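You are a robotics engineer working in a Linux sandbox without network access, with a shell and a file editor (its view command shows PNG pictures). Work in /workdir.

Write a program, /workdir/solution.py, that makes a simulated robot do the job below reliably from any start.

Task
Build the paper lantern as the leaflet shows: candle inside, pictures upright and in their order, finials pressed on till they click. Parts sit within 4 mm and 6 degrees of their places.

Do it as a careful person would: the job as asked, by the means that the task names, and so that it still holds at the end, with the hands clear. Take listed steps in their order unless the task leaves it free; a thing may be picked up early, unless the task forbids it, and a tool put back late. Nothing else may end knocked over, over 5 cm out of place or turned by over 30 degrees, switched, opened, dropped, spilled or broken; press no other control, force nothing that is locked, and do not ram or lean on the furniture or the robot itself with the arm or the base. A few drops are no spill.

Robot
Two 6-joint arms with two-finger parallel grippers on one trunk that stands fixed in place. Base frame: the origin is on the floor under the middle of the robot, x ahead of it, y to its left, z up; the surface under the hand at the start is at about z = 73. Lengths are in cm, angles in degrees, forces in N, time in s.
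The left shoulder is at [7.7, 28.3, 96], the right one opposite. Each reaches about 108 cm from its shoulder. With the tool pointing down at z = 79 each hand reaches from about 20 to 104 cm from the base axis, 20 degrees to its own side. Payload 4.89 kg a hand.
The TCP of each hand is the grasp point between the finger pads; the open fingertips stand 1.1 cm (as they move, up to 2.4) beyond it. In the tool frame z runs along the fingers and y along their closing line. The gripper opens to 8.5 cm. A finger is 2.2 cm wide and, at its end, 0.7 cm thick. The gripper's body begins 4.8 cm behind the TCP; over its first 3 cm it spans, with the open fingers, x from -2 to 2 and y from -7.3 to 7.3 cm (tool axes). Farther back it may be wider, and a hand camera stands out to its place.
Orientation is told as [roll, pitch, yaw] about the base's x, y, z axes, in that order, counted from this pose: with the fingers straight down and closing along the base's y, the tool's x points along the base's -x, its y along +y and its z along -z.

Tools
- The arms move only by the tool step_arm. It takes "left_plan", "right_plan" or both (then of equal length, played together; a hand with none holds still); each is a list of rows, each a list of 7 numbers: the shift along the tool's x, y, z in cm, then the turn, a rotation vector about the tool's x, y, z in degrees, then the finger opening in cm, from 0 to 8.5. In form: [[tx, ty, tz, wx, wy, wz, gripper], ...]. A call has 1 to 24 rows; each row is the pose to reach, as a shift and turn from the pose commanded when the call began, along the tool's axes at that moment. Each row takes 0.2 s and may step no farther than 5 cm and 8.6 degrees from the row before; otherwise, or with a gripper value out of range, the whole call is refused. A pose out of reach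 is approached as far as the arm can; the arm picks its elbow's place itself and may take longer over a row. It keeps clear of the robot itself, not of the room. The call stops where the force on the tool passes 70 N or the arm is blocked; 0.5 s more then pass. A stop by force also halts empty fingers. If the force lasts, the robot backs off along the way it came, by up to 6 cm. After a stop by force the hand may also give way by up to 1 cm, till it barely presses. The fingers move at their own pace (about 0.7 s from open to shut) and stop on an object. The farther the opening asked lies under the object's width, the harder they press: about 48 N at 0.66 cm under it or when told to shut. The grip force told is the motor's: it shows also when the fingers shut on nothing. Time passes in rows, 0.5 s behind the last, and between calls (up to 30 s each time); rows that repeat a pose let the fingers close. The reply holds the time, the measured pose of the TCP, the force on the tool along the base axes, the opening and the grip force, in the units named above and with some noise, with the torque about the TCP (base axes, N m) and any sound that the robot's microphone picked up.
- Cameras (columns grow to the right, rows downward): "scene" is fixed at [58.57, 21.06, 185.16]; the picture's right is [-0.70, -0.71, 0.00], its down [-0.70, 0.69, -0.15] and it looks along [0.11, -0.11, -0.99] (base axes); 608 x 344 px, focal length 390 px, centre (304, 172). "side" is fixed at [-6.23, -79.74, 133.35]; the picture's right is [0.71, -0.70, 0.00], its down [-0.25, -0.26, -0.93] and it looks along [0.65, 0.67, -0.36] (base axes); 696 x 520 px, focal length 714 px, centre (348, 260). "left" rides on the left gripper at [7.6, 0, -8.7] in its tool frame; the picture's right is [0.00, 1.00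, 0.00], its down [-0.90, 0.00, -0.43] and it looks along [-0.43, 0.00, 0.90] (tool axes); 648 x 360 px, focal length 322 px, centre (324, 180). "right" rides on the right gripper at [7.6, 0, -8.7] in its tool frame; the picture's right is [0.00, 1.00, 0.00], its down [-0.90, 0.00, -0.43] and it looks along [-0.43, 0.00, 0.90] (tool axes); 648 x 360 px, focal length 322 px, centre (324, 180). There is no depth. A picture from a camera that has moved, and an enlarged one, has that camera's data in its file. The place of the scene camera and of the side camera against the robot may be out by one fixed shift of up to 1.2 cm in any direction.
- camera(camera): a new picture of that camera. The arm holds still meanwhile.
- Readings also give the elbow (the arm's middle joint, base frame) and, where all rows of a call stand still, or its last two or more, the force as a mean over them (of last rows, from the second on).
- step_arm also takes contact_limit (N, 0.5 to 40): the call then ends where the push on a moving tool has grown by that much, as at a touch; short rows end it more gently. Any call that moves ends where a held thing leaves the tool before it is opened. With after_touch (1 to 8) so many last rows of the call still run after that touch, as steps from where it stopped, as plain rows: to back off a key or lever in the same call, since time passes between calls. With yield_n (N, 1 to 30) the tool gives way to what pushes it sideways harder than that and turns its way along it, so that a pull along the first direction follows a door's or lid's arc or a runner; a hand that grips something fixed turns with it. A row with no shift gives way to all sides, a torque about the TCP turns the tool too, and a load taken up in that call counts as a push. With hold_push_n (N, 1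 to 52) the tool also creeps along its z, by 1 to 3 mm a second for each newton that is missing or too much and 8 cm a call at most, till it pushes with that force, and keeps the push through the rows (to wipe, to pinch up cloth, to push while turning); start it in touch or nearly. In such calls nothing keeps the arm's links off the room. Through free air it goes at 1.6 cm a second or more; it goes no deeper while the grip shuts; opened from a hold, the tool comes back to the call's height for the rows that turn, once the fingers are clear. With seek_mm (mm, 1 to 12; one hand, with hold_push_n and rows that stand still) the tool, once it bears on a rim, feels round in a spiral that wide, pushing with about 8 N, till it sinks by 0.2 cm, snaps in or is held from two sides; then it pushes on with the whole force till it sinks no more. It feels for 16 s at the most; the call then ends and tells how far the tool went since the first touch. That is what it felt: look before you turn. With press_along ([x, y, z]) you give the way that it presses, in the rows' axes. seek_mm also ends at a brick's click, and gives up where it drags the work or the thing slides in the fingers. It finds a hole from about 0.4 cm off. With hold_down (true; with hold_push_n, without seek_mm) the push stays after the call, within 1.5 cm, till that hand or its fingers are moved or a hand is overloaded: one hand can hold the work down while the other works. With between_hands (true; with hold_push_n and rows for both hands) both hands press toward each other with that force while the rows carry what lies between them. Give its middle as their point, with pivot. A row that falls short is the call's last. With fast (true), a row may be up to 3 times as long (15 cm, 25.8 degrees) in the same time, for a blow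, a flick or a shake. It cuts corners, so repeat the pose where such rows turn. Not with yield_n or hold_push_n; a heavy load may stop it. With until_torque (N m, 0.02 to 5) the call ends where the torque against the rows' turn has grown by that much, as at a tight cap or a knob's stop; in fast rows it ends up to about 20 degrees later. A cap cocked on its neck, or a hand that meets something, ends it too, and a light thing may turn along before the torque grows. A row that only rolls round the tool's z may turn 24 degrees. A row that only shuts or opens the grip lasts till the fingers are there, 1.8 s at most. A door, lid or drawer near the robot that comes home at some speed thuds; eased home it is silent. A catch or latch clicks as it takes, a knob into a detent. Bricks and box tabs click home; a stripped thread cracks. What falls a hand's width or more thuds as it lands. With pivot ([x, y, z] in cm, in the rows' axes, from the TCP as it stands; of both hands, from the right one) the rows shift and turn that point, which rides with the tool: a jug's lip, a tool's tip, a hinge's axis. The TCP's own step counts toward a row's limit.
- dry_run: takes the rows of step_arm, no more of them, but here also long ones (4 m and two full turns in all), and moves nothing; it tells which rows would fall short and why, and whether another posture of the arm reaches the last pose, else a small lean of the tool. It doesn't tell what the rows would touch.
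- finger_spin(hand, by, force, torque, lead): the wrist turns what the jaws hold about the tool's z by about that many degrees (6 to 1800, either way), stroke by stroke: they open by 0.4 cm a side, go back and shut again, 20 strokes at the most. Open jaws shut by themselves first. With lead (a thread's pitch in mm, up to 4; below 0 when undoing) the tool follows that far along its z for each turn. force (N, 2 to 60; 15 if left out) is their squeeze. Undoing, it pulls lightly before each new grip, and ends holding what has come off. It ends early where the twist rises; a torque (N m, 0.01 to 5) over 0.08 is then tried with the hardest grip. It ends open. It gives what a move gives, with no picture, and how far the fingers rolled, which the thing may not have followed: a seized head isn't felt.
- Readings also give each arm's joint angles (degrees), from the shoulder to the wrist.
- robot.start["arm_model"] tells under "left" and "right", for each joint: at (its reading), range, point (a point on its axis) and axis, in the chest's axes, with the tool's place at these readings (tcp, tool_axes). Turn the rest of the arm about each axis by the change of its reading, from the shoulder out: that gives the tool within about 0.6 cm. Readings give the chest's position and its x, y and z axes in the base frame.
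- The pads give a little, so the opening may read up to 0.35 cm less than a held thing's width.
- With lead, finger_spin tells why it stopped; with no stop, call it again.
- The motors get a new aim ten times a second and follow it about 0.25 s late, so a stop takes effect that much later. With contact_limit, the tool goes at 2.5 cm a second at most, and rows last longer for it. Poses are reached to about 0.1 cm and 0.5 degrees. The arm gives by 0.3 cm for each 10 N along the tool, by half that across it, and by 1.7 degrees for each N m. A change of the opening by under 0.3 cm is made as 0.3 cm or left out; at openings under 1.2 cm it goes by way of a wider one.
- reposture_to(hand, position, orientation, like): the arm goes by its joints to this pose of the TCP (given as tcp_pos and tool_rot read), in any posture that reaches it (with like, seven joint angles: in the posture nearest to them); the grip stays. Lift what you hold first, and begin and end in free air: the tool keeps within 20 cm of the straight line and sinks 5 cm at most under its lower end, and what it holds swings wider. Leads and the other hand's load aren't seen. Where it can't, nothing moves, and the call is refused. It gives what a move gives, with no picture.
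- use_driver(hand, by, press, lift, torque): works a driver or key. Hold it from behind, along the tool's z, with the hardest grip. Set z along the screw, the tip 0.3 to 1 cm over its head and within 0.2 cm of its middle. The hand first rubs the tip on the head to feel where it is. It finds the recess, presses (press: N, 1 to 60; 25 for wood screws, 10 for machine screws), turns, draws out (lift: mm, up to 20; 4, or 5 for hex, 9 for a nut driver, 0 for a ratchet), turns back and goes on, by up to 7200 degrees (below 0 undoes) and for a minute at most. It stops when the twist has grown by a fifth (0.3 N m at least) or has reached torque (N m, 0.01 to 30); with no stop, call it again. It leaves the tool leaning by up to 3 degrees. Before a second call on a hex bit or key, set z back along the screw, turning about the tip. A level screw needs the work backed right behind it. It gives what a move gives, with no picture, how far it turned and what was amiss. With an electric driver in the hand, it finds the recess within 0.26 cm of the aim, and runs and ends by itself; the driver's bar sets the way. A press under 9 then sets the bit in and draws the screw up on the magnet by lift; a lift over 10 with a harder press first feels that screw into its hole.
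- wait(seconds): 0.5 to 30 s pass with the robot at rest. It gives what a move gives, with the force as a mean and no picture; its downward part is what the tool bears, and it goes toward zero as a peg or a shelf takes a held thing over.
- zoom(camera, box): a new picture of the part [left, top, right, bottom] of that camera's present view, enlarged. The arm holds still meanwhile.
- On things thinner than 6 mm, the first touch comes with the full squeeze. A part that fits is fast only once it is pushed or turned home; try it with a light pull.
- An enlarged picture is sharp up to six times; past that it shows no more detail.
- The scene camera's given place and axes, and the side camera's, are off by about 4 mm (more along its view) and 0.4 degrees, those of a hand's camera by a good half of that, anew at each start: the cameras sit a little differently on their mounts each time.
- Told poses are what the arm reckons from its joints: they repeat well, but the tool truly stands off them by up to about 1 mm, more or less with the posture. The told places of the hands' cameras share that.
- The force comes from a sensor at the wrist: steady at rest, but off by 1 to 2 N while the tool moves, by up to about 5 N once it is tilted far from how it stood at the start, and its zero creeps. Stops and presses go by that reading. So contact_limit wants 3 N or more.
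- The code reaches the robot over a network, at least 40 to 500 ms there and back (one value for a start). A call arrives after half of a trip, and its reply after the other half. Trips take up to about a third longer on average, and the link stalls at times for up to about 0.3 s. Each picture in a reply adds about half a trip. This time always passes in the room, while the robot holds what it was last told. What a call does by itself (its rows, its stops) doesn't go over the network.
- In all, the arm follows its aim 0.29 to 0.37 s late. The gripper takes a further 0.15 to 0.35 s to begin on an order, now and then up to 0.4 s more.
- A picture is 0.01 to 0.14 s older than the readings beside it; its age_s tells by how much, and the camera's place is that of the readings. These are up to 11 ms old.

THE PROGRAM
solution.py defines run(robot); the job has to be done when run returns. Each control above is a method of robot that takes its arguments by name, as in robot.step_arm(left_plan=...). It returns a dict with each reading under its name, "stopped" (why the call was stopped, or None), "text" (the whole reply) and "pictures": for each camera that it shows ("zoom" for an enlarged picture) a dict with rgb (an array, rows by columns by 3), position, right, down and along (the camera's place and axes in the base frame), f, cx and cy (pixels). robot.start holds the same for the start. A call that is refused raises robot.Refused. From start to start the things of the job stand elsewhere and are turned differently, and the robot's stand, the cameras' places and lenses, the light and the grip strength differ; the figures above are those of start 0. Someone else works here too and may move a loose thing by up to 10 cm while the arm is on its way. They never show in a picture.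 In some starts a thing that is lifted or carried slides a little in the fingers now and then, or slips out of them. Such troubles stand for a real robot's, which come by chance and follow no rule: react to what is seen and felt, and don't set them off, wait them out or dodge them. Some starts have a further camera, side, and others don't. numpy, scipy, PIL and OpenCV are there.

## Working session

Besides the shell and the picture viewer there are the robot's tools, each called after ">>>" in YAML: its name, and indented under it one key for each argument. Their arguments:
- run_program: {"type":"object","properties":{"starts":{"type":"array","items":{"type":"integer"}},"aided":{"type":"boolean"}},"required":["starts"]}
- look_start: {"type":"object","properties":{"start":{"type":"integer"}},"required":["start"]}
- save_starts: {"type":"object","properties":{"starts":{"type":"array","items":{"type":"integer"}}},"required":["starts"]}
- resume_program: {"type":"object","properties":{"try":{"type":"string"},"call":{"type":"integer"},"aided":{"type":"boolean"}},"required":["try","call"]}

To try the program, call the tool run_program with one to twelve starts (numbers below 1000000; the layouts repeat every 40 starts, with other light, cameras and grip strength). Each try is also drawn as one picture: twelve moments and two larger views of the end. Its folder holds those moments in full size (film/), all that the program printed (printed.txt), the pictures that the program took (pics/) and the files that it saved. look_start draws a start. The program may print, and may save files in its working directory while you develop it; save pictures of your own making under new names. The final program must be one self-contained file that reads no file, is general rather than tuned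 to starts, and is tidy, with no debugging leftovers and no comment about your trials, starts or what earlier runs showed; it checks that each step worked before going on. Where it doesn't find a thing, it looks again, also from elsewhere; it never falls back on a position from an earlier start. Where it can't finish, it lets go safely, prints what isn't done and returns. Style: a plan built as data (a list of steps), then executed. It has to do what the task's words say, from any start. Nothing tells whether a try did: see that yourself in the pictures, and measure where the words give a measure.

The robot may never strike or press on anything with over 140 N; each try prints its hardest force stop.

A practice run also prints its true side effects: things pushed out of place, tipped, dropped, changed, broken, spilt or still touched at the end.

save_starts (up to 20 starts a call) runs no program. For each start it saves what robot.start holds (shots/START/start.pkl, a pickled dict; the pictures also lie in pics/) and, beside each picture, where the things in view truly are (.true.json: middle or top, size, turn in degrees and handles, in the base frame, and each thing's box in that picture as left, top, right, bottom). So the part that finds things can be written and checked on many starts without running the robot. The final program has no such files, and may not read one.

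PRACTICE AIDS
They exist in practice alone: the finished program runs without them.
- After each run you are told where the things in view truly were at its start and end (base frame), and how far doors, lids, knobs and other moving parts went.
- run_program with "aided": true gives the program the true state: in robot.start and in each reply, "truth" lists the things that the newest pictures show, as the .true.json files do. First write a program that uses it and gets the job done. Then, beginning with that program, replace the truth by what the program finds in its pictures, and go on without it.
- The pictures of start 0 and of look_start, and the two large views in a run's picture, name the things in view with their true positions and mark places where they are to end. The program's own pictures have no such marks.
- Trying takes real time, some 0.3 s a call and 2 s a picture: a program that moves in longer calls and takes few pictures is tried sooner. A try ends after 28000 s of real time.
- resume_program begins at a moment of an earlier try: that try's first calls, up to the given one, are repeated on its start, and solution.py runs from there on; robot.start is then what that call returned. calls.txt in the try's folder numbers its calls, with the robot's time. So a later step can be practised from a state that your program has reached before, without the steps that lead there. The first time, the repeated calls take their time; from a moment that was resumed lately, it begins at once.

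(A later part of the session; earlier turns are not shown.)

```bash
cd /workdir; wc -l src/*; cat src/a_geometry.py src/b_shapes.py
```

```text
  196 src/a_geometry.py
  221 src/b_shapes.py
  327 src/c_vision.py
  311 src/d_arms.py
  291 src/e_survey.py
  113 src/f_holds.py
  406 src/g_joining.py
  164 src/h_plan.py
 2029 total
"""Builds the paper lantern of the leaflet with two arms.

One hand carries each part while the other hand's camera watches it, so that the part and
its seat are measured together just before they are joined.  Lengths are cm, angles degrees.
"""
import collections
import functools
import itertools
import math
import re

import cv2
import numpy as np
from scipy.ndimage import gaussian_filter1d, maximum_filter
from scipy.spatial.transform import Rotation

X, Y, Z = np.eye(3)


# ---------------------------------------------------------------- poses

def pose(position=(0, 0, 0), axes=None):
    T = np.eye(4)
    T[:3, 3] = position
    if axes is not None:
        T[:3, :3] = axes
    return T


def turn(axis, degrees):
    return pose(axes=Rotation.from_rotvec(np.multiply(axis, degrees), degrees=True).as_matrix())


def upright(position, yaw=0.0):
    return pose(position) @ turn(Z, yaw)


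def nudge(six):
    """A small motion: three shifts, then a rotation vector."""
    return pose(six[:3], Rotation.from_rotvec(six[3:], degrees=True).as_matrix())


def inverse(T):
    return pose(-T[:3, :3].T @ T[:3, 3], T[:3, :3].T)


def rigid(T):
    """The pose without the rounding errors that its axes have gathered."""
    left, _, right = np.linalg.svd(T[:3, :3])
    return pose(T[:3, 3], left @ right)


def difference(A, B):
    """The six numbers of the motion from A to B, in A's axes."""
    D = inverse(A) @ B
    return np.r_[D[:3, 3], Rotation.from_matrix(D[:3, :3]).as_rotvec(degrees=True)]


def apart(A, B):
    six = difference(A, B)
    return np.linalg.norm(six[:3]), np.linalg.norm(six[3:])


def apply(T, points):
    return np.asarray(points, float) @ T[:3, :3].T + T[:3, 3]


def raised(T, height):
    return pose(Z * height) @ T


def yaw_of(T):
    return math.degrees(math.atan2(T[1, 0], T[0, 0]))


def tilt_of(T):
    return math.degrees(math.acos(min(1.0, max(-1.0, T[2, 2]))))


def lies(T):
    return 10 < tilt_of(T) < 170


def unit(v):
    return v / (np.linalg.norm(v, axis=-1, keepdims=True) + 1e-12)


def direction(degrees):
    return np.array([math.cos(math.radians(degrees)), math.sin(math.radians(degrees)), 0.0])


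FINGERS_DOWN = pose(axes=np.diag([-1.0, 1.0, -1.0]))


def hand_pose(position, yaw, lean=0.0, roll=0.0):
    """Fingers down, then leaning towards the heading yaw; a negative lean lifts the camera."""
    return upright(position, yaw) @ turn(X, roll) @ turn(Y, -lean) @ FINGERS_DOWN


# ---------------------------------------------------------------- the arms' build

SHOULDER = np.array([6.0, 42.0, 96.0])
UPPER_ARM, FOREARM, SIDE_STEP, WRIST, HAND = 42.5, 39.2, 13.4, 10.0, 24.2
JOINT_RANGE = np.array([[-120, 120], [-60, 105], [14, 150], [10, 255], [22, 158], [-171, 171]], float)
MIRROR = {"left": np.eye(4), "right": np.diag([1.0, -1.0, 1.0, 1.0])}
CAMERA_SINE = 0.43
CAMERA_COSINE = math.sqrt(1 - CAMERA_SINE ** 2)
CAMERA = pose([7.6, 0, -8.7], np.array([[0, 1, 0], [-CAMERA_COSINE, 0, -CAMERA_SINE],
                                        [-CAMERA_SINE, 0, CAMERA_COSINE]]).T)
VIEW_SIZE, VIEW_FOCAL = np.array([648.0, 360.0]), 321.5


def cross(a, b):
    return np.array([a[1] * b[2] - a[2] * b[1], a[2] * b[0] - a[0] * b[2], a[0] * b[1] - a[1] * b[0]])


def forward(side, joints):
    """The tool's pose and the arm's links as balls (x, y, z, radius)."""
    q = np.radians(joints)
    out = np.array([math.cos(q[0]), -math.sin(q[0]), 0.0])
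    across = cross(Z, out)

    def ray(angle):
        return Z * math.cos(angle) + out * math.sin(angle)

    bend = q[1] + q[2] - q[3] + math.pi / 2
    link = ray(bend)
    along = ray(bend + math.pi / 2) * math.sin(q[4]) - across * math.cos(q[4])
    elbow = SHOULDER + UPPER_ARM * ray(q[1])
    first = elbow + FOREARM * ray(q[1] + q[2])
    second = first - SIDE_STEP * across
    third = second + WRIST * link
    x = -link * math.cos(q[5]) + cross(along, link) * math.sin(q[5])
    T = pose(third + HAND * along, np.array([x, cross(along, x), along]).T)
    balls = [(*(elbow + (first - elbow) * s), 5.0) for s in np.linspace(0, 1, 8)]
    balls += [(*(SHOULDER + (elbow - SHOULDER) * s - 13.7 * across), 7.0) for s in (0.5, 0.75, 1.0)]
    balls += [(*p, 4.8) for p in (first + 1.5 * across, (first + second) / 2, second, second - 2 * link,
                                  (second + third) / 2, third, third - 2 * along)]
    M = MIRROR[side]
    return M @ T @ M, np.array(balls) @ M


def joints_for(side, T):
    """The elbow-up joint angles that reach T with some room to spare, or None."""
    T = MIRROR[side] @ T @ MIRROR[side]
    x, along = T[:3, 0], T[:3, 2]
    third = T[:3, 3] - HAND * along - SHOULDER
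    spread = math.hypot(third[0], third[1])
    if spread < SIDE_STEP + 1:
        return None
    heading = math.atan2(third[1], third[0]) + math.asin(SIDE_STEP / spread)
    out = np.array([math.cos(heading), math.sin(heading), 0.0])
    bend = math.atan2(-along[2], along @ out)
    link = Z * math.cos(bend) + out * math.sin(bend)
    first = third - WRIST * link
    reach, rise = first @ out, first[2]
    cosine = (reach ** 2 + rise ** 2 - UPPER_ARM ** 2 - FOREARM ** 2) / (2 * UPPER_ARM * FOREARM)
    if abs(cosine) > 1:
        return None
    elbow = math.acos(cosine)
    lift = math.atan2(reach, rise) - math.atan2(FOREARM * math.sin(elbow), UPPER_ARM + FOREARM * cosine)
    q = np.degrees([-heading, lift, elbow, lift + elbow + math.pi / 2 - bend,
                    math.acos(min(1.0, max(-1.0, -along @ cross(Z, out)))),
                    math.atan2(x @ cross(along, link), -x @ link)])
    return q if np.all((q >= JOINT_RANGE[:, 0]) & (q <= JOINT_RANGE[:, 1])) else None


def fingertip(opening):
    """How far the fingertips stand beyond the TCP at this opening."""
    return 2.4 - 5.7 * (1 - math.sqrt(1 - ((opening / 2 - 0.6) / 5.7) ** 2))


@functools.lru_cache(64)
def hand_balls(opening):
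    """The gripper and its camera as balls in the tool's frame."""
    half, tip = opening / 2, fingertip(opening)
    balls = [(8.3, 0, -9.8, 2.0), (5.4, 0, -11.3, 1.0), (-3.9, 0, -9.6, 1.9)]
    balls += [(0, 0, z, 3.9) for z in (-11.5, -14.5, -17.5, -20.5)]
    balls += [(2.5 * math.cos(a), 2.5 * math.sin(a), -9.2, 1.4) for a in np.arange(8) * math.pi / 4]
    balls += [(0, y, -6.8, 2.1) for y in (-2, 0, 2)]
    for s in (-1, 1):
        balls += [(x, s * (half + 0.35), tip - 0.35, 0.35) for x in (-0.72, 0, 0.72)]
        balls += [(x, s * (half + 0.55), tip - z, 0.55) for x in (-0.55, 0.55) for z in (1.3, 2.2, 3.1)]
        knuckle, elbow = np.array([half + 1.5, tip - 4.9]), np.array([5.3 + 0.1 * half, -7.2 - 0.2 * half])
        balls += [(0, s * y, z, 1.35) for y, z in np.linspace(knuckle, elbow, 4)]
        balls += [(x, s * y, z, 0.7) for x in (-1.25, 1.25)
                  for y, z in np.linspace([half + 0.7, tip - 4.6], [1.6, -6.5], 3)]
    return np.array(balls)


def moved_balls(T, balls):
    return np.c_[apply(T, balls[:, :3]), balls[:, 3]]


def ball_gap(a, b):
    return (np.linalg.norm(a[:, None, :3] - b[None, :, :3], axis=2) - a[:, 3:] - b[:, 3]).min()


# ---------------------------------------------------------------- shapes

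def block(x, y, z):
    """A solid between three pairs of bounds: middle, half sizes, corner radius."""
    low, high = np.array([x, y, z], float).T
    return [*(low + high) / 2, *(high - low) / 2, 0.0]


def drum(radius, z):
    return [0, 0, (z[0] + z[1]) / 2, radius, radius, (z[1] - z[0]) / 2, radius]


def outline(solid, grow=0.0):
    """Points whose hull is the solid."""
    if solid[6]:
        around = [(solid[6] + grow) * direction(angle) for angle in range(0, 360, 20)]
    else:
        around = [(x * (solid[3] + grow), y * (solid[4] + grow), 0) for x in (-1, 1) for y in (-1, 1)]
    return np.vstack([np.add(around, solid[:3] + side * (solid[5] + grow) * Z) for side in (-1, 1)])


def edge_row(point, tangent, face, other_face, smooth=False, shade=0):
    """A point of an edge between two faces; shade is -1 where it is darker beyond the first."""
    return [*point, *tangent, *face, *other_face, float(smooth), shade]


def spaced(half, spacing):
    count = max(1, round(2 * half / spacing))
    return (np.arange(count) + 0.5) / count * 2 * half - half


def block_edges(solid, spacing=0.5, keep=lambda point, axis: True):
    middle, half, axes, rows = np.array(solid[:3]), solid[3:6], np.eye(3), []
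    for k in range(3):
        i, j = (k + 1) % 3, (k + 2) % 3
        for a, b, s in itertools.product((-1, 1), (-1, 1), spaced(half[k], spacing)):
            point = middle + a * half[i] * axes[i] + b * half[j] * axes[j] + s * axes[k]
            if keep(point, k):
                rows.append(edge_row(point, axes[k], a * axes[i], b * axes[j]))
    return rows


def lathe_edges(profile, spacing=0.3, facets=48, creases=()):
    """The edges of a turned body; the profile runs upward over its outside as (radius, height)."""
    profile, rows, step = np.array(profile, float), [], 360 / facets
    runs = np.diff(profile, axis=0)
    normals = unit(np.c_[runs[:, 1], -runs[:, 0]])

    def spun(pair, angle):
        return pair[0] * direction(angle) + pair[1] * Z

    for angle in np.arange(facets) * step:
        for k, (run, normal) in enumerate(zip(runs, normals)):
            if k and profile[k, 0] > 0:
                rows.append(edge_row(spun(profile[k], angle), direction(angle + 90), spun(normals[k - 1], angle),
                                     spun(normal, angle), smooth=k not in creases))
            if run[1] > 0.2:
                rows += [edge_row(spun(profile[k] + run / 2 + s * unit(run), angle), spun(unit(run), angle),
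                                  spun(normal, angle - step / 2), spun(normal, angle + step / 2), smooth=True)
                         for s in spaced(np.linalg.norm(run) / 2, spacing)]
    return rows


def round_hole(x, y, z, radius, count, shade=0):
    return [edge_row(np.array([x, y, z]) + radius * direction(a), direction(a + 90), Z, -direction(a), shade=shade)
            for a in np.arange(count) * 360 / count]


def square_hole(x, y, z, half):
    return [edge_row(np.array([x, y, z]) + half * (direction(a) + s * direction(a + 90)), direction(a + 90),
                     Z, -direction(a), shade=-1) for a in (0, 90, 180, 270) for s in (-0.6, -0.2, 0.2, 0.6)]


class Shape:
    """A body's solids, which block hands and sight, and the edges that a camera can see of it."""

    def __init__(self, solids, edges=()):
        self.solids = np.array(solids, float)
        self.edges = np.array(edges, float).reshape(-1, 14)
        low = (self.solids[:, :3] - self.solids[:, 3:6]).min(0)
        high = (self.solids[:, :3] + self.solids[:, 3:6]).max(0)
        self.middle = (low + high) / 2
        self.corners = outline(np.array(block(*zip(low, high))))

    def balls(self):
        """Balls that cover the body while it is carried."""
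        rows = []
        for solid in self.solids:
            radius = max(0.8, min(solid[3:6]))
            spans = [np.linspace(-max(h - radius, 0), max(h - radius, 0), max(1, math.ceil(h / radius - 0.01)))
                     for h in solid[3:6]]
            rows += [(*(solid[:3] + p), radius) for p in itertools.product(*spans)]
        return np.array(rows)


PITCH, DECK, TENON, POST_TOP, PIN_TOP = 5.5, 3.0, 1.8, 18.8, 21.0
PANEL_HEIGHT, STRIP_HEIGHT = 13.4, 3.4
CORNERS = [(PITCH, PITCH), (-PITCH, PITCH), (-PITCH, -PITCH), (PITCH, -PITCH)]


def plinth_shape():
    foot, body = block((-8, 8), (-8, 8), (0, 1.2)), block((-7.5, 7.5), (-7.5, 7.5), (1.2, DECK))
    edges = block_edges(foot, 1.6, lambda p, k: p[2] > 1.1) + block_edges(body, 1.0, lambda p, k: p[2] > DECK - 0.1)
    return Shape([foot, body, drum(3.0, (DECK, DECK + 0.7))],
                 edges + [row for x, y in CORNERS for row in square_hole(x, y, DECK, 0.635)])


def post_shape():
    ribs = [block(x, y, (TENON, POST_TOP)) for x in ((-0.9, -0.31), (0.31, 0.9)) for y in ((-0.9, -0.31), (0.31, 0.9))]
    tenon = block((-0.625, 0.625), (-0.625, 0.625), (0.1, TENON))
    edges = block_edges(tenon, 0.3, lambda p, k: k == 2)
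    edges += [edge_row(0.52 * direction(a) + s * direction(a + 90), direction(a + 90), unit(direction(a) - Z), -Z, True)
              for a in (0, 90, 180, 270) for s in (-0.3, 0, 0.3)]
    for rib in ribs:
        edges += block_edges(rib, 0.8, lambda p, k: k == 2 and max(abs(p[:2])) > 0.8)
        edges += block_edges(rib, 0.3, lambda p, k: k < 2 and (p[2] > TENON + 1 or max(abs(p[:2])) > 0.8))
    edges += lathe_edges([(0.39, POST_TOP), (0.39, PIN_TOP - 0.2), (0.27, PIN_TOP), (0, PIN_TOP)], 0.3, 16, creases=(2,))
    core, pin = block((-0.4, 0.4), (-0.4, 0.4), (TENON, POST_TOP)), drum(0.39, (POST_TOP, PIN_TOP))
    return Shape(ribs + [core, tenon, pin], edges)


def pane_shape(height):
    body = block((-5, 5), (-0.25, 0.25), (0, height))
    return Shape([body], block_edges(body, 0.5, lambda p, k: k != 1) + block_edges(body, 0.17, lambda p, k: k == 1))


def frame_shape():
    body = block((-7.5, 7.5), (-7.5, 7.5), (0, 1))
    return Shape([body], block_edges(body, 0.8) + round_hole(0, 0, 1, 3.5, 32)
                 + [row for x, y in CORNERS for row in round_hole(x, y, 1, 0.43, 10, shade=-1)])


def tray_shape(x, y, extras):
    """A tray with a low rim between these bounds, and what is fixed in it."""
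    rims = [block(x, (v - 0.3, v + 0.3), (0, 1)) for v in y] + [block((v - 0.3, v + 0.3), y, (0, 1)) for v in x]
    edges = block_edges(block(x, y, (0, 0.9)), 2.0, lambda p, k: p[2] > 0.8)
    return Shape([block(x, y, (0, TRAY_FLOOR))] + rims + extras, edges)


TABLE, TRAY_FLOOR = 73.0, 0.4
FINIAL_RADIUS, FINIAL_LENGTH = 0.9, 2.4
LID_PLUG, LID_TOP, KNOB_TOP = 0.6, 0.9, 3.6
PLINTH, POST, FRAME = plinth_shape(), post_shape(), frame_shape()
PANEL, STRIP = pane_shape(PANEL_HEIGHT), pane_shape(STRIP_HEIGHT)
HOLDER = Shape([drum(2.5, (0, 2.2))],
               lathe_edges([(0, 0), (2.48, 0), (2.48, 2.18), (0, 2.18)]) + round_hole(0, 0, 2.2, 2.0, 36))
CANDLE = Shape([drum(1.9, (0, 6.0)), drum(0.35, (6.0, 8.0))],
               lathe_edges([(0, 0), (1.9, 0), (1.9, 5.85), (1.75, 6.0), (0, 6.0)], creases=(2,)))
FINIAL = Shape([drum(FINIAL_RADIUS, (0, 1.8)), drum(0.55, (1.8, FINIAL_LENGTH))],
               lathe_edges([(0, 0), (0.82, 0), (FINIAL_RADIUS, 0.08), (FINIAL_RADIUS, 1.18), (0.95, 1.58), (0.64, 2.06),
                            (0.12, FINIAL_LENGTH), (0, FINIAL_LENGTH)], 0.15, 36, creases=(1, 3))
               + [edge_row(0.39 * direction(a), direction(a + 90), -Z, -direction(a), shade=-1)
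                  for a in range(0, 360, 15)])
LID = Shape([drum(3.4, (0, LID_PLUG)), drum(4.1, (LID_PLUG, LID_TOP)), drum(0.9, (2.0, KNOB_TOP))],
            lathe_edges([(0, LID_PLUG), (4.1, LID_PLUG), (4.1, LID_TOP), (0, LID_TOP)], creases=(2,))
            + lathe_edges([(0.9, 2.0), (0.9, 3.2), (0.6, KNOB_TOP), (0, KNOB_TOP)], 0.3, 24, creases=(2,)))
STAND = tray_shape((-28.45, 3.4), (-13.38, 13.38), [block((-1.7, 1.7), (-11, 11), (TRAY_FLOOR, 2.3))])
RACK = tray_shape((-2.7, 29.8), (-19.6, 7.0), [block((-1.3, 13.3), (-4.1, 4.1), (TRAY_FLOOR, 3.4)),
                                               block((-1.3, 13.3), (-16.9, -8.7), (TRAY_FLOOR, 2.0))])


class Thing:
    def __init__(self, name, shape, T):
        self.name, self.shape, self.T = name, shape, T

    def middle(self):
        return apply(self.T, self.shape.middle)

    def corners(self):
        return apply(self.T, self.shape.corners)


def placed(things, motion):
    return [Thing(thing.name, thing.shape, motion @ thing.T) for thing in things]


class Solids:
    """The solids of some things where they stand, for tests of room and of sight."""

    def __init__(self, things):
        rows = [(inverse(t.T @ pose(s[:3])), s[3:6], s[6]) for t in things for s in t.shape.solids]
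        self.into = np.array([r[0] for r in rows]).reshape(-1, 4, 4)
        self.half = np.array([r[1] for r in rows]).reshape(-1, 1, 3)
        self.radius = np.array([r[2] for r in rows]).reshape(-1, 1)

    def local(self, points):
        return points @ self.into[:, :3, :3].transpose(0, 2, 1) + self.into[:, None, :3, 3]

    def gaps(self, balls):
        """For each ball, its distance from the nearest solid."""
        over = np.abs(self.local(balls[:, :3])) - self.half
        x, y, z = over[..., 0] + self.radius, over[..., 1] + self.radius, over[..., 2]
        flat = np.hypot(np.maximum(x, 0), np.maximum(y, 0)) + np.minimum(np.maximum(x, y), 0) - self.radius
        distance = np.hypot(np.maximum(flat, 0), np.maximum(z, 0)) + np.minimum(np.maximum(flat, z), 0)
        return distance.min(0, initial=99.0) - balls[:, 3]

    def gap(self, balls):
        return self.gaps(balls).min()

    def hide(self, points, eye, grow=0.0):
        """For each point, whether a solid stands between it and the eye."""
        start = self.local(points)
        run = self.local(eye[None]) - start
        run[np.abs(run) < 1e-9] = 1e-9
        half = self.half + grow - 0.3 * self.radius[..., None] * (X + Y) * (grow < 0)
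        a, b = (-half - start) / run, (half - start) / run
        enter, leave = np.minimum(a, b).max(2), np.maximum(a, b).min(2)
        return ((enter < leave) & (leave > 0) & (enter < 1)).any(0)


def balls_hide(balls, points, eye, grow=0.15):
    balls = balls[np.linalg.norm(balls[:, :3] - eye, axis=1) > balls[:, 3] + 1.0]
    run = points - eye
    length = np.linalg.norm(run, axis=1, keepdims=True)
    centres = balls[:, :3] - eye
    along = run / length @ centres.T
    nearest = np.clip(along, 0, length)
    return ((centres ** 2).sum(1) - 2 * along * nearest + nearest ** 2 < (balls[:, 3] + grow) ** 2).any(1)
```

```bash
cd /workdir; cat src/c_vision.py
```

```text
# ---------------------------------------------------------------- pictures

class Picture:
    """A hand camera's picture, with the robot's own parts that stood in view as balls."""

    def __init__(self, arm, data, position, robot_balls):
        self.arm, self.balls, self.shift = arm, robot_balls, np.zeros(3)
        self.rgb = np.asarray(data["rgb"], np.float32)
        self.focal, self.centre = data["f"], np.array([data["cx"], data["cy"]])
        axes = Rotation.from_matrix(np.column_stack([data["right"], data["down"], data["along"]])).as_matrix()
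        self.hand = pose(position, axes @ CAMERA[:3, :3].T)

    def camera(self):
        return pose(self.shift) @ self.hand @ CAMERA @ self.arm.mount

    def eye(self):
        return self.camera()[:3, 3]

    def pixels(self, points):
        seen = apply(inverse(self.camera()), points)
        return self.centre + self.focal * seen[..., :2] / np.maximum(seen[..., 2:], 0.01)

    def covers(self, points, border=3):
        uv = self.pixels(points)
        return np.all((uv > border) & (uv < np.array(self.rgb.shape[1::-1]) - border), axis=-1)

    def colours(self, points):
        """The colours at a two-dimensional array of points."""
        uv = np.clip(self.pixels(points) - 0.5, -9, 9999).astype(np.float32)
        return cv2.remap(self.rgb, uv[..., 0], uv[..., 1], cv2.INTER_LINEAR, borderMode=cv2.BORDER_REPLICATE)

    def free(self, known):
        """1 at the pixels that show neither the robot nor the known things, else 0."""
        free = np.ones(self.rgb.shape[:2], np.uint8)
        for ball, seen in zip(self.balls, apply(inverse(self.camera()), self.balls[:, :3])):
            if seen[2] > ball[3] + 1:
                u, v = np.clip(self.pixels(ball[:3]), -9999, 9999)
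                radius = self.focal * (ball[3] + 0.2) * np.linalg.norm(seen) / seen[2] ** 2
                cv2.circle(free, (int(u), int(v)), int(radius), 0, -1)
        for thing in known:
            for solid in thing.shape.solids:
                points = apply(thing.T, outline(solid, 0.25))
                if points[:, 2].max() > TABLE + TRAY_FLOOR + 0.3 and apply(inverse(self.camera()), points)[:, 2].min() > 1:
                    cv2.fillConvexPoly(free, cv2.convexHull(np.clip(self.pixels(points), -9999, 9999).astype(np.int32)), 0)
        return free.astype(np.float32)

    def ridges(self, known):
        """For each pixel, the way that an edge runs there as a doubled angle, and whether it is free."""
        smooth, free = cv2.GaussianBlur(self.rgb, (0, 0), 0.8), self.free(known)
        gx, gy = (cv2.Sobel(smooth, cv2.CV_32F, *order, scale=0.125) for order in ((1, 0), (0, 1)))
        power = (gx ** 2 + gy ** 2).mean(2) + (0.045 * (smooth.mean(2) + 25)) ** 2
        field = np.dstack([(gy ** 2 - gx ** 2).mean(2) / power, -2 * (gx * gy).mean(2) / power])
        return np.dstack([cv2.GaussianBlur(field, (0, 0), 0.9) * free[..., None], free])


def facing_edges(things, eye, others=None):
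    """The edges of the things that show from the eye, in the base frame."""
    rows = np.vstack([np.c_[apply(t.T, t.shape.edges[:, :3]),
                            (t.shape.edges[:, 3:12].reshape(-1, 3) @ t.T[:3, :3].T).reshape(-1, 9),
                            t.shape.edges[:, 12:]] for t in things])
    sight = unit(eye - rows[:, :3])
    first, second = (sight * rows[:, 6:9]).sum(1), (sight * rows[:, 9:12]).sum(1)
    keep = np.where(rows[:, 12] > 0, first * second < 0, np.maximum(first, second) > 0.02)
    keep &= np.abs((sight * rows[:, 3:6]).sum(1)) < 0.985
    rows, sight = rows[keep], sight[keep]
    lifted = rows[:, :3] + 0.03 * (rows[:, 6:9] + rows[:, 9:12])
    hidden = Solids(things).hide(lifted, eye, -0.02)
    if others is not None:
        hidden |= others.hide(lifted + 0.2 * sight, eye)
    return rows[~hidden]


# ---------------------------------------------------------------- searching the table

def sweep(picture, things, known, xs, ys, yaws):
    """How well the things' edges match the picture, and how much of them shows, by yaw and place."""
    match, shown = np.zeros((2, len(yaws), len(xs), len(ys)), np.float32)
    ridges, into, tile = picture.ridges(known), inverse(picture.camera()), 40
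    for i, j in itertools.product(range(0, len(xs), tile), range(0, len(ys), tile)):
        places = np.stack(np.meshgrid(xs[i:i + tile], ys[j:j + tile], [0.0], indexing="ij"), -1)[:, :, 0]
        middle = places.mean((0, 1))
        if not picture.covers(middle + things[0].middle(), -40):
            continue
        shifts = ((places - middle).reshape(-1, 3) @ into[:3, :3].T).astype(np.float32)
        for k, yaw in enumerate(yaws):
            rows = facing_edges(placed(things, upright(middle, yaw)), picture.eye())
            rows = rows[np.random.default_rng(0).permutation(len(rows))[:120]]
            run = unit(picture.pixels(rows[:, :3] + 0.1 * rows[:, 3:6]) - picture.pixels(rows[:, :3]))
            x, y, z = shifts.T[:, :, None] + apply(into, rows[:, :3]).T[:, None].astype(np.float32)
            scale = np.float32(picture.focal) / np.maximum(z, 1)
            u, v = (w * scale + np.float32(centre - 0.5) for w, centre in zip((x, y), picture.centre))
            found = cv2.remap(ridges, u, v, cv2.INTER_NEAREST).reshape(len(shifts), -1)
            weights = np.zeros((len(rows), 3, 2), np.float32)
            weights[:, 0, 0], weights[:, 1, 0] = run[:, 0] ** 2 - run[:, 1] ** 2, 2 * run[:, 0] * run[:, 1]
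            weights[:, 2, 1] = 1
            sums = (found @ weights.reshape(-1, 2) / len(rows)).T.reshape(2, *places.shape[:2])
            match[k, i:i + tile, j:j + tile], shown[k, i:i + tile, j:j + tile] = sums
    return match, shown


def likely_places(pictures, things, known, area, yaws=(0,), step=0.3, count=4):
    """The poses in the area (x, x, y, y) at which the things match best, with their merits."""
    xs, ys = np.arange(area[0], area[1], step), np.arange(area[2], area[3], step)
    match, shown = 0, 0.5
    for picture in pictures:
        one, seen = sweep(picture, things, known, xs, ys, yaws)
        match, shown = match + (one + maximum_filter(one, (1, 3, 3))) / 2, shown + seen
    merit = match / shown
    best = merit.max(0)
    peaks = np.argwhere(best == maximum_filter(best, 1 + 2 * int(1.5 / step)))
    peaks = peaks[np.argsort(-best[tuple(peaks.T)])[:count]]
    return [(upright([xs[i], ys[j], 0], yaws[merit[:, i, j].argmax()]), float(best[i, j])) for i, j in peaks]


# ---------------------------------------------------------------- fitting shapes to pictures

class Trace:
    """The edges that one picture should show of some things, and the contrast found across them."""

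    def __init__(self, picture, things, others, reach):
        self.picture, eye = picture, picture.eye()
        rows = facing_edges(things, eye, others)
        rows = rows[picture.covers(rows[:, :3])]
        rows = rows[~balls_hide(picture.balls, rows[:, :3], eye)]
        self.points, self.count, sight = rows[:, :3], len(rows), unit(eye - rows[:, :3])
        self.across = unit(np.cross(sight, rows[:, 3:6]))
        self.across *= np.where((self.across * (rows[:, 9:12] + 1e-3 * rows[:, 6:9])).sum(1) < 0, -1, 1)[:, None]
        if self.count:
            self.grain = np.median(np.linalg.norm(eye - self.points, axis=1)) / picture.focal
            self.scan(np.cross(sight, self.across), rows[:, 13], reach)

    def scan(self, along, shade, reach):
        self.step = max(0.5 * self.grain, reach / 150)
        self.middle = math.ceil((reach + 4 * self.grain) / self.step)
        self.offsets = np.arange(-self.middle, self.middle + 1) * self.step
        line = self.points[:, None] + self.offsets[None, :, None] * self.across[:, None]
        width = max(1.5 * self.grain, 0.04)
        profile = np.mean([self.picture.colours(line + s * width * along[:, None]) for s in (-1, -0.5, 0, 0.5, 1)], 0)
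        blur = max(0.9 * self.grain, 0.018) / self.step
        slope = gaussian_filter1d(profile, blur, axis=1, order=1) * blur * 2.5
        self.slope = np.where(shade[:, None] == 0, np.linalg.norm(slope, axis=2) / 1.73,
                              np.maximum(slope.mean(2) * shade[:, None], 0))
        self.slope *= self.picture.covers(line, 1)
        level = gaussian_filter1d(profile.mean(2), 2 * blur, axis=1) + 25
        self.contrast = np.tanh(self.slope / level / 0.16)

    def rates(self, frame):
        """How far each edge moves across itself for each of the six motions in this frame."""
        arm, across = (self.points - frame[:3, 3]) @ frame[:3, :3], self.across @ frame[:3, :3]
        return np.c_[across, np.radians(np.cross(arm, across))]

    def peaks(self, window):
        """For each edge, the offset of the clearest contrast near it, and how clear that is."""
        window = max(window, 1.2 * self.grain)
        slope = self.slope
        crest = np.zeros(slope.shape, bool)
        crest[:, 1:-1] = (slope[:, 1:-1] > slope[:, :-2]) & (slope[:, 1:-1] >= slope[:, 2:])
        merit = crest * self.contrast * np.exp(-0.5 * (self.offsets / window) ** 2)
        i, k = np.arange(self.count), np.clip(merit.argmax(1), 1, slope.shape[1] - 2)
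        before, at, after = slope[i, k - 1], slope[i, k], slope[i, k + 1]
        fine = 0.5 * (before - after) / np.minimum(before - 2 * at + after, -1e-6)
        return self.offsets[k] + self.step * np.clip(fine, -1, 1), self.contrast[i, k] * crest[i, k]

    def weighed_peaks(self, window):
        offsets, clear = self.peaks(window)
        weights = clear ** 2 / (1 + (offsets / max(window, self.grain)) ** 2) ** 2
        return offsets, weights * min(1.0, 40 / self.count) / (0.04 ** 2 + self.grain ** 2)

    def agreement(self):
        offsets, clear = self.peaks(0.05)
        return float(np.mean(np.minimum(clear / 0.5, 1) * (np.abs(offsets) < max(0.06, 0.9 * self.grain))))


class Body:
    """Things that a fit moves as one.

    spread holds the likely size of the six motions in the frame, and search the range that is
    tried first.  After the fit, in_view counts the edges that the pictures should show, and
    agreement is the share of them that they confirm.
    """

    def __init__(self, things, frame, spread, search):
        self.things, self.origin, self.spread, self.search = things, frame, np.array(spread, float), search
        self.six, self.agreement, self.in_view = np.zeros(6), 0.0, 0

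    def frame(self):
        return pose(self.origin[:3, :3] @ self.six[:3]) @ self.origin

    def motion(self):
        return self.origin @ nudge(self.six) @ inverse(self.origin)

    def placed(self):
        return placed(self.things, self.motion())

    def accept(self, riders=()):
        """Moves the things, and those that ride on them, to where the fit has found them."""
        for thing in {*self.things, *riders}:
            thing.T = rigid(self.motion() @ thing.T)
        self.origin, self.six = self.frame(), np.zeros(6)

    def traces(self, pictures, others, reach):
        things = self.placed()
        found = [Trace(picture, things, others, reach) for picture in pictures]
        return [trace for trace in found if trace.count >= 6]

    def seek(self, pictures, others):
        size = max(np.linalg.norm(t.corners() - self.origin[:3, 3], axis=1).max() for t in self.things)
        for span in np.outer((1, 0.25), self.search):
            reach = np.linalg.norm(span[:3]) + 0.6 * size * math.radians(np.linalg.norm(span[3:]))
            found = self.traces(pictures, others, reach)
            if found:
                self.six += best_guess(found, self.frame(), span)


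def best_guess(found, frame, spread):
    """The motion within the spread that lays the most edges on contrast."""
    rates = [trace.rates(frame) for trace in found]
    random = np.random.default_rng(0)
    scale = np.sqrt(np.mean(np.vstack(rates) ** 2, axis=0))
    guesses, span = np.zeros((1, 6)), spread.copy()
    for children, keep in ((4000, 24), (160, 12), (160, 6), (160, 1)):
        offspring = guesses[:, None] + span * random.uniform(-1, 1, (len(guesses), children, 6))
        guesses = np.clip(np.vstack([guesses, offspring.reshape(-1, 6)]), -spread, spread)
        slack = 0.09 * np.linalg.norm(span * scale)
        merit = -0.03 * ((guesses / np.maximum(spread, 1e-6)) ** 2).sum(1)
        for trace, rate in zip(found, rates):
            contrast = gaussian_filter1d(maximum_filter(trace.contrast, (1, 1 + 2 * int(slack / trace.step))),
                                         max(0.5, slack / trace.step), axis=1)
            contrast -= contrast.mean(1, keepdims=True)
            contrast[:, [0, -1]] = 0
            k = np.clip(np.rint(guesses @ rate.T / trace.step) + trace.middle, 0, 2 * trace.middle).astype(int)
            merit += contrast[np.arange(trace.count), k].sum(1) / sum(t.count for t in found)
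        guesses, span = guesses[np.argsort(-merit)[:keep]], span / 2.5
    return guesses[0]


def solve(equations, spread, so_far):
    """The step of the unknowns that best meets (rates, offsets, weights), given their likely size."""
    rate, offset, weight = (np.concatenate(column) for column in zip(*equations))
    rate = rate * spread
    normal = rate.T @ (rate * weight[:, None]) + np.eye(len(spread))
    return spread * np.linalg.solve(normal, rate.T @ (weight * offset) - so_far / np.maximum(spread, 1e-6))


ARM_DOUBT = 0.06


def fit(pictures, bodies, others):
    """Moves the bodies till their edges lie on those in the pictures.

    The first picture's arm sets the scale of places; the other arm may stand a little off it.
    """
    own = [picture for picture in pictures if picture.arm is pictures[0].arm]
    foreign = [picture for picture in pictures if picture not in own]
    spread, shift = np.concatenate([body.spread for body in bodies] + [[2 * ARM_DOUBT] * 3]), np.zeros(3)

    def blockers(body):
        return others + [thing for rest in bodies if rest is not body for thing in rest.placed()]

    def equation(k, trace, window, moved):
        rate = np.zeros((trace.count, len(spread)))
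        rate[:, 6 * k:6 * k + 6] = trace.rates(bodies[k].frame())
        rate[:, -3:] = -trace.across * (trace.picture in foreign)
        offset, weight = trace.weighed_peaks(window)
        return rate, offset + rate[:, 6 * k:6 * k + 6] @ moved, weight

    def advance(equations):
        if equations:
            step = solve(equations, spread, np.concatenate([body.six for body in bodies] + [shift]))
            for k, body in enumerate(bodies):
                body.six += step[6 * k:6 * k + 6]
            shift[:] += step[-3:]
            for picture in foreign:
                picture.shift = shift

    for body in bodies:
        body.seek(pictures, Solids(blockers(body)))
    equations = []
    for (k, body), group in itertools.product(enumerate(bodies), (own, foreign) if foreign else ()):
        alone = Body(body.placed(), body.frame(), body.spread + (0.1, 0.1, 0.1, 0, 0, 0), (0.25, 0.25, 0.2, 0, 0, 0))
        fit(group, [alone], blockers(body))
        if alone.agreement > 0.5:
            equations += [equation(k, trace, 0.04, alone.six) for trace in alone.traces(group, Solids(blockers(body)), 0.12)]
    advance(equations)
    for window in (0.12, 0.08, 0.05, 0.035, 0.035)[bool(equations):]:
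        equations = []
        for k, body in enumerate(bodies):
            found = body.traces(pictures, Solids(blockers(body)), 3 * window)
            counts = [min(trace.count, 60) for trace in found]
            body.agreement = sum(n * trace.agreement() for n, trace in zip(counts, found)) / max(sum(counts), 16)
            body.in_view = sum(trace.count for trace in found)
            equations += [equation(k, trace, window, np.zeros(6)) for trace in found]
        advance(equations)
    for picture in foreign:
        picture.shift = np.zeros(3)


def calibrate(pictures, plinth, others):
    """Finds how each camera sits on its mount from many views of the plinth; gives each view's miss."""
    arms = list({picture.arm: 0 for picture in pictures})
    spread = np.r_[[5, 5, 0.05, 0, 0, 10], np.tile([0.3] * 6 + [ARM_DOUBT] * 3, len(arms))]
    total, misses = np.zeros(len(spread)), []
    for _ in range(4):
        equations, misses = [], []
        for picture in pictures:
            body = Body([plinth], plinth.T, [1, 1, 1, 0.5, 0.5, 2], [1, 1, 0.5, 0, 0, 2])
            fit([picture], [body], others)
            back, column = plinth.T @ inverse(body.placed()[0].T), 6 + 9 * arms.index(picture.arm)
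            for trace in body.traces([picture], Solids(others), 0.2) if body.agreement > 0.5 else []:
                offset, weight = trace.weighed_peaks(0.05)
                offset += ((trace.points - apply(back, trace.points)) * trace.across).sum(1)
                offset += trace.across @ total[column + 6:column + 9]
                rate = np.zeros((trace.count, len(spread)))
                rate[:, :6] = trace.rates(plinth.T)
                rate[:, column:column + 9] = np.c_[-trace.rates(picture.camera()), -trace.across]
                equations.append((rate, offset, weight))
                misses.append(math.sqrt(np.average(offset ** 2, weights=weight + 1e-9)))
        if not equations:
            break
        step = solve(equations, spread, total)
        total += step
        plinth.T = plinth.T @ nudge(step[:6])
        for k, arm in enumerate(arms):
            arm.mount = arm.mount @ nudge(step[6 + 9 * k:12 + 9 * k])
    return misses
```

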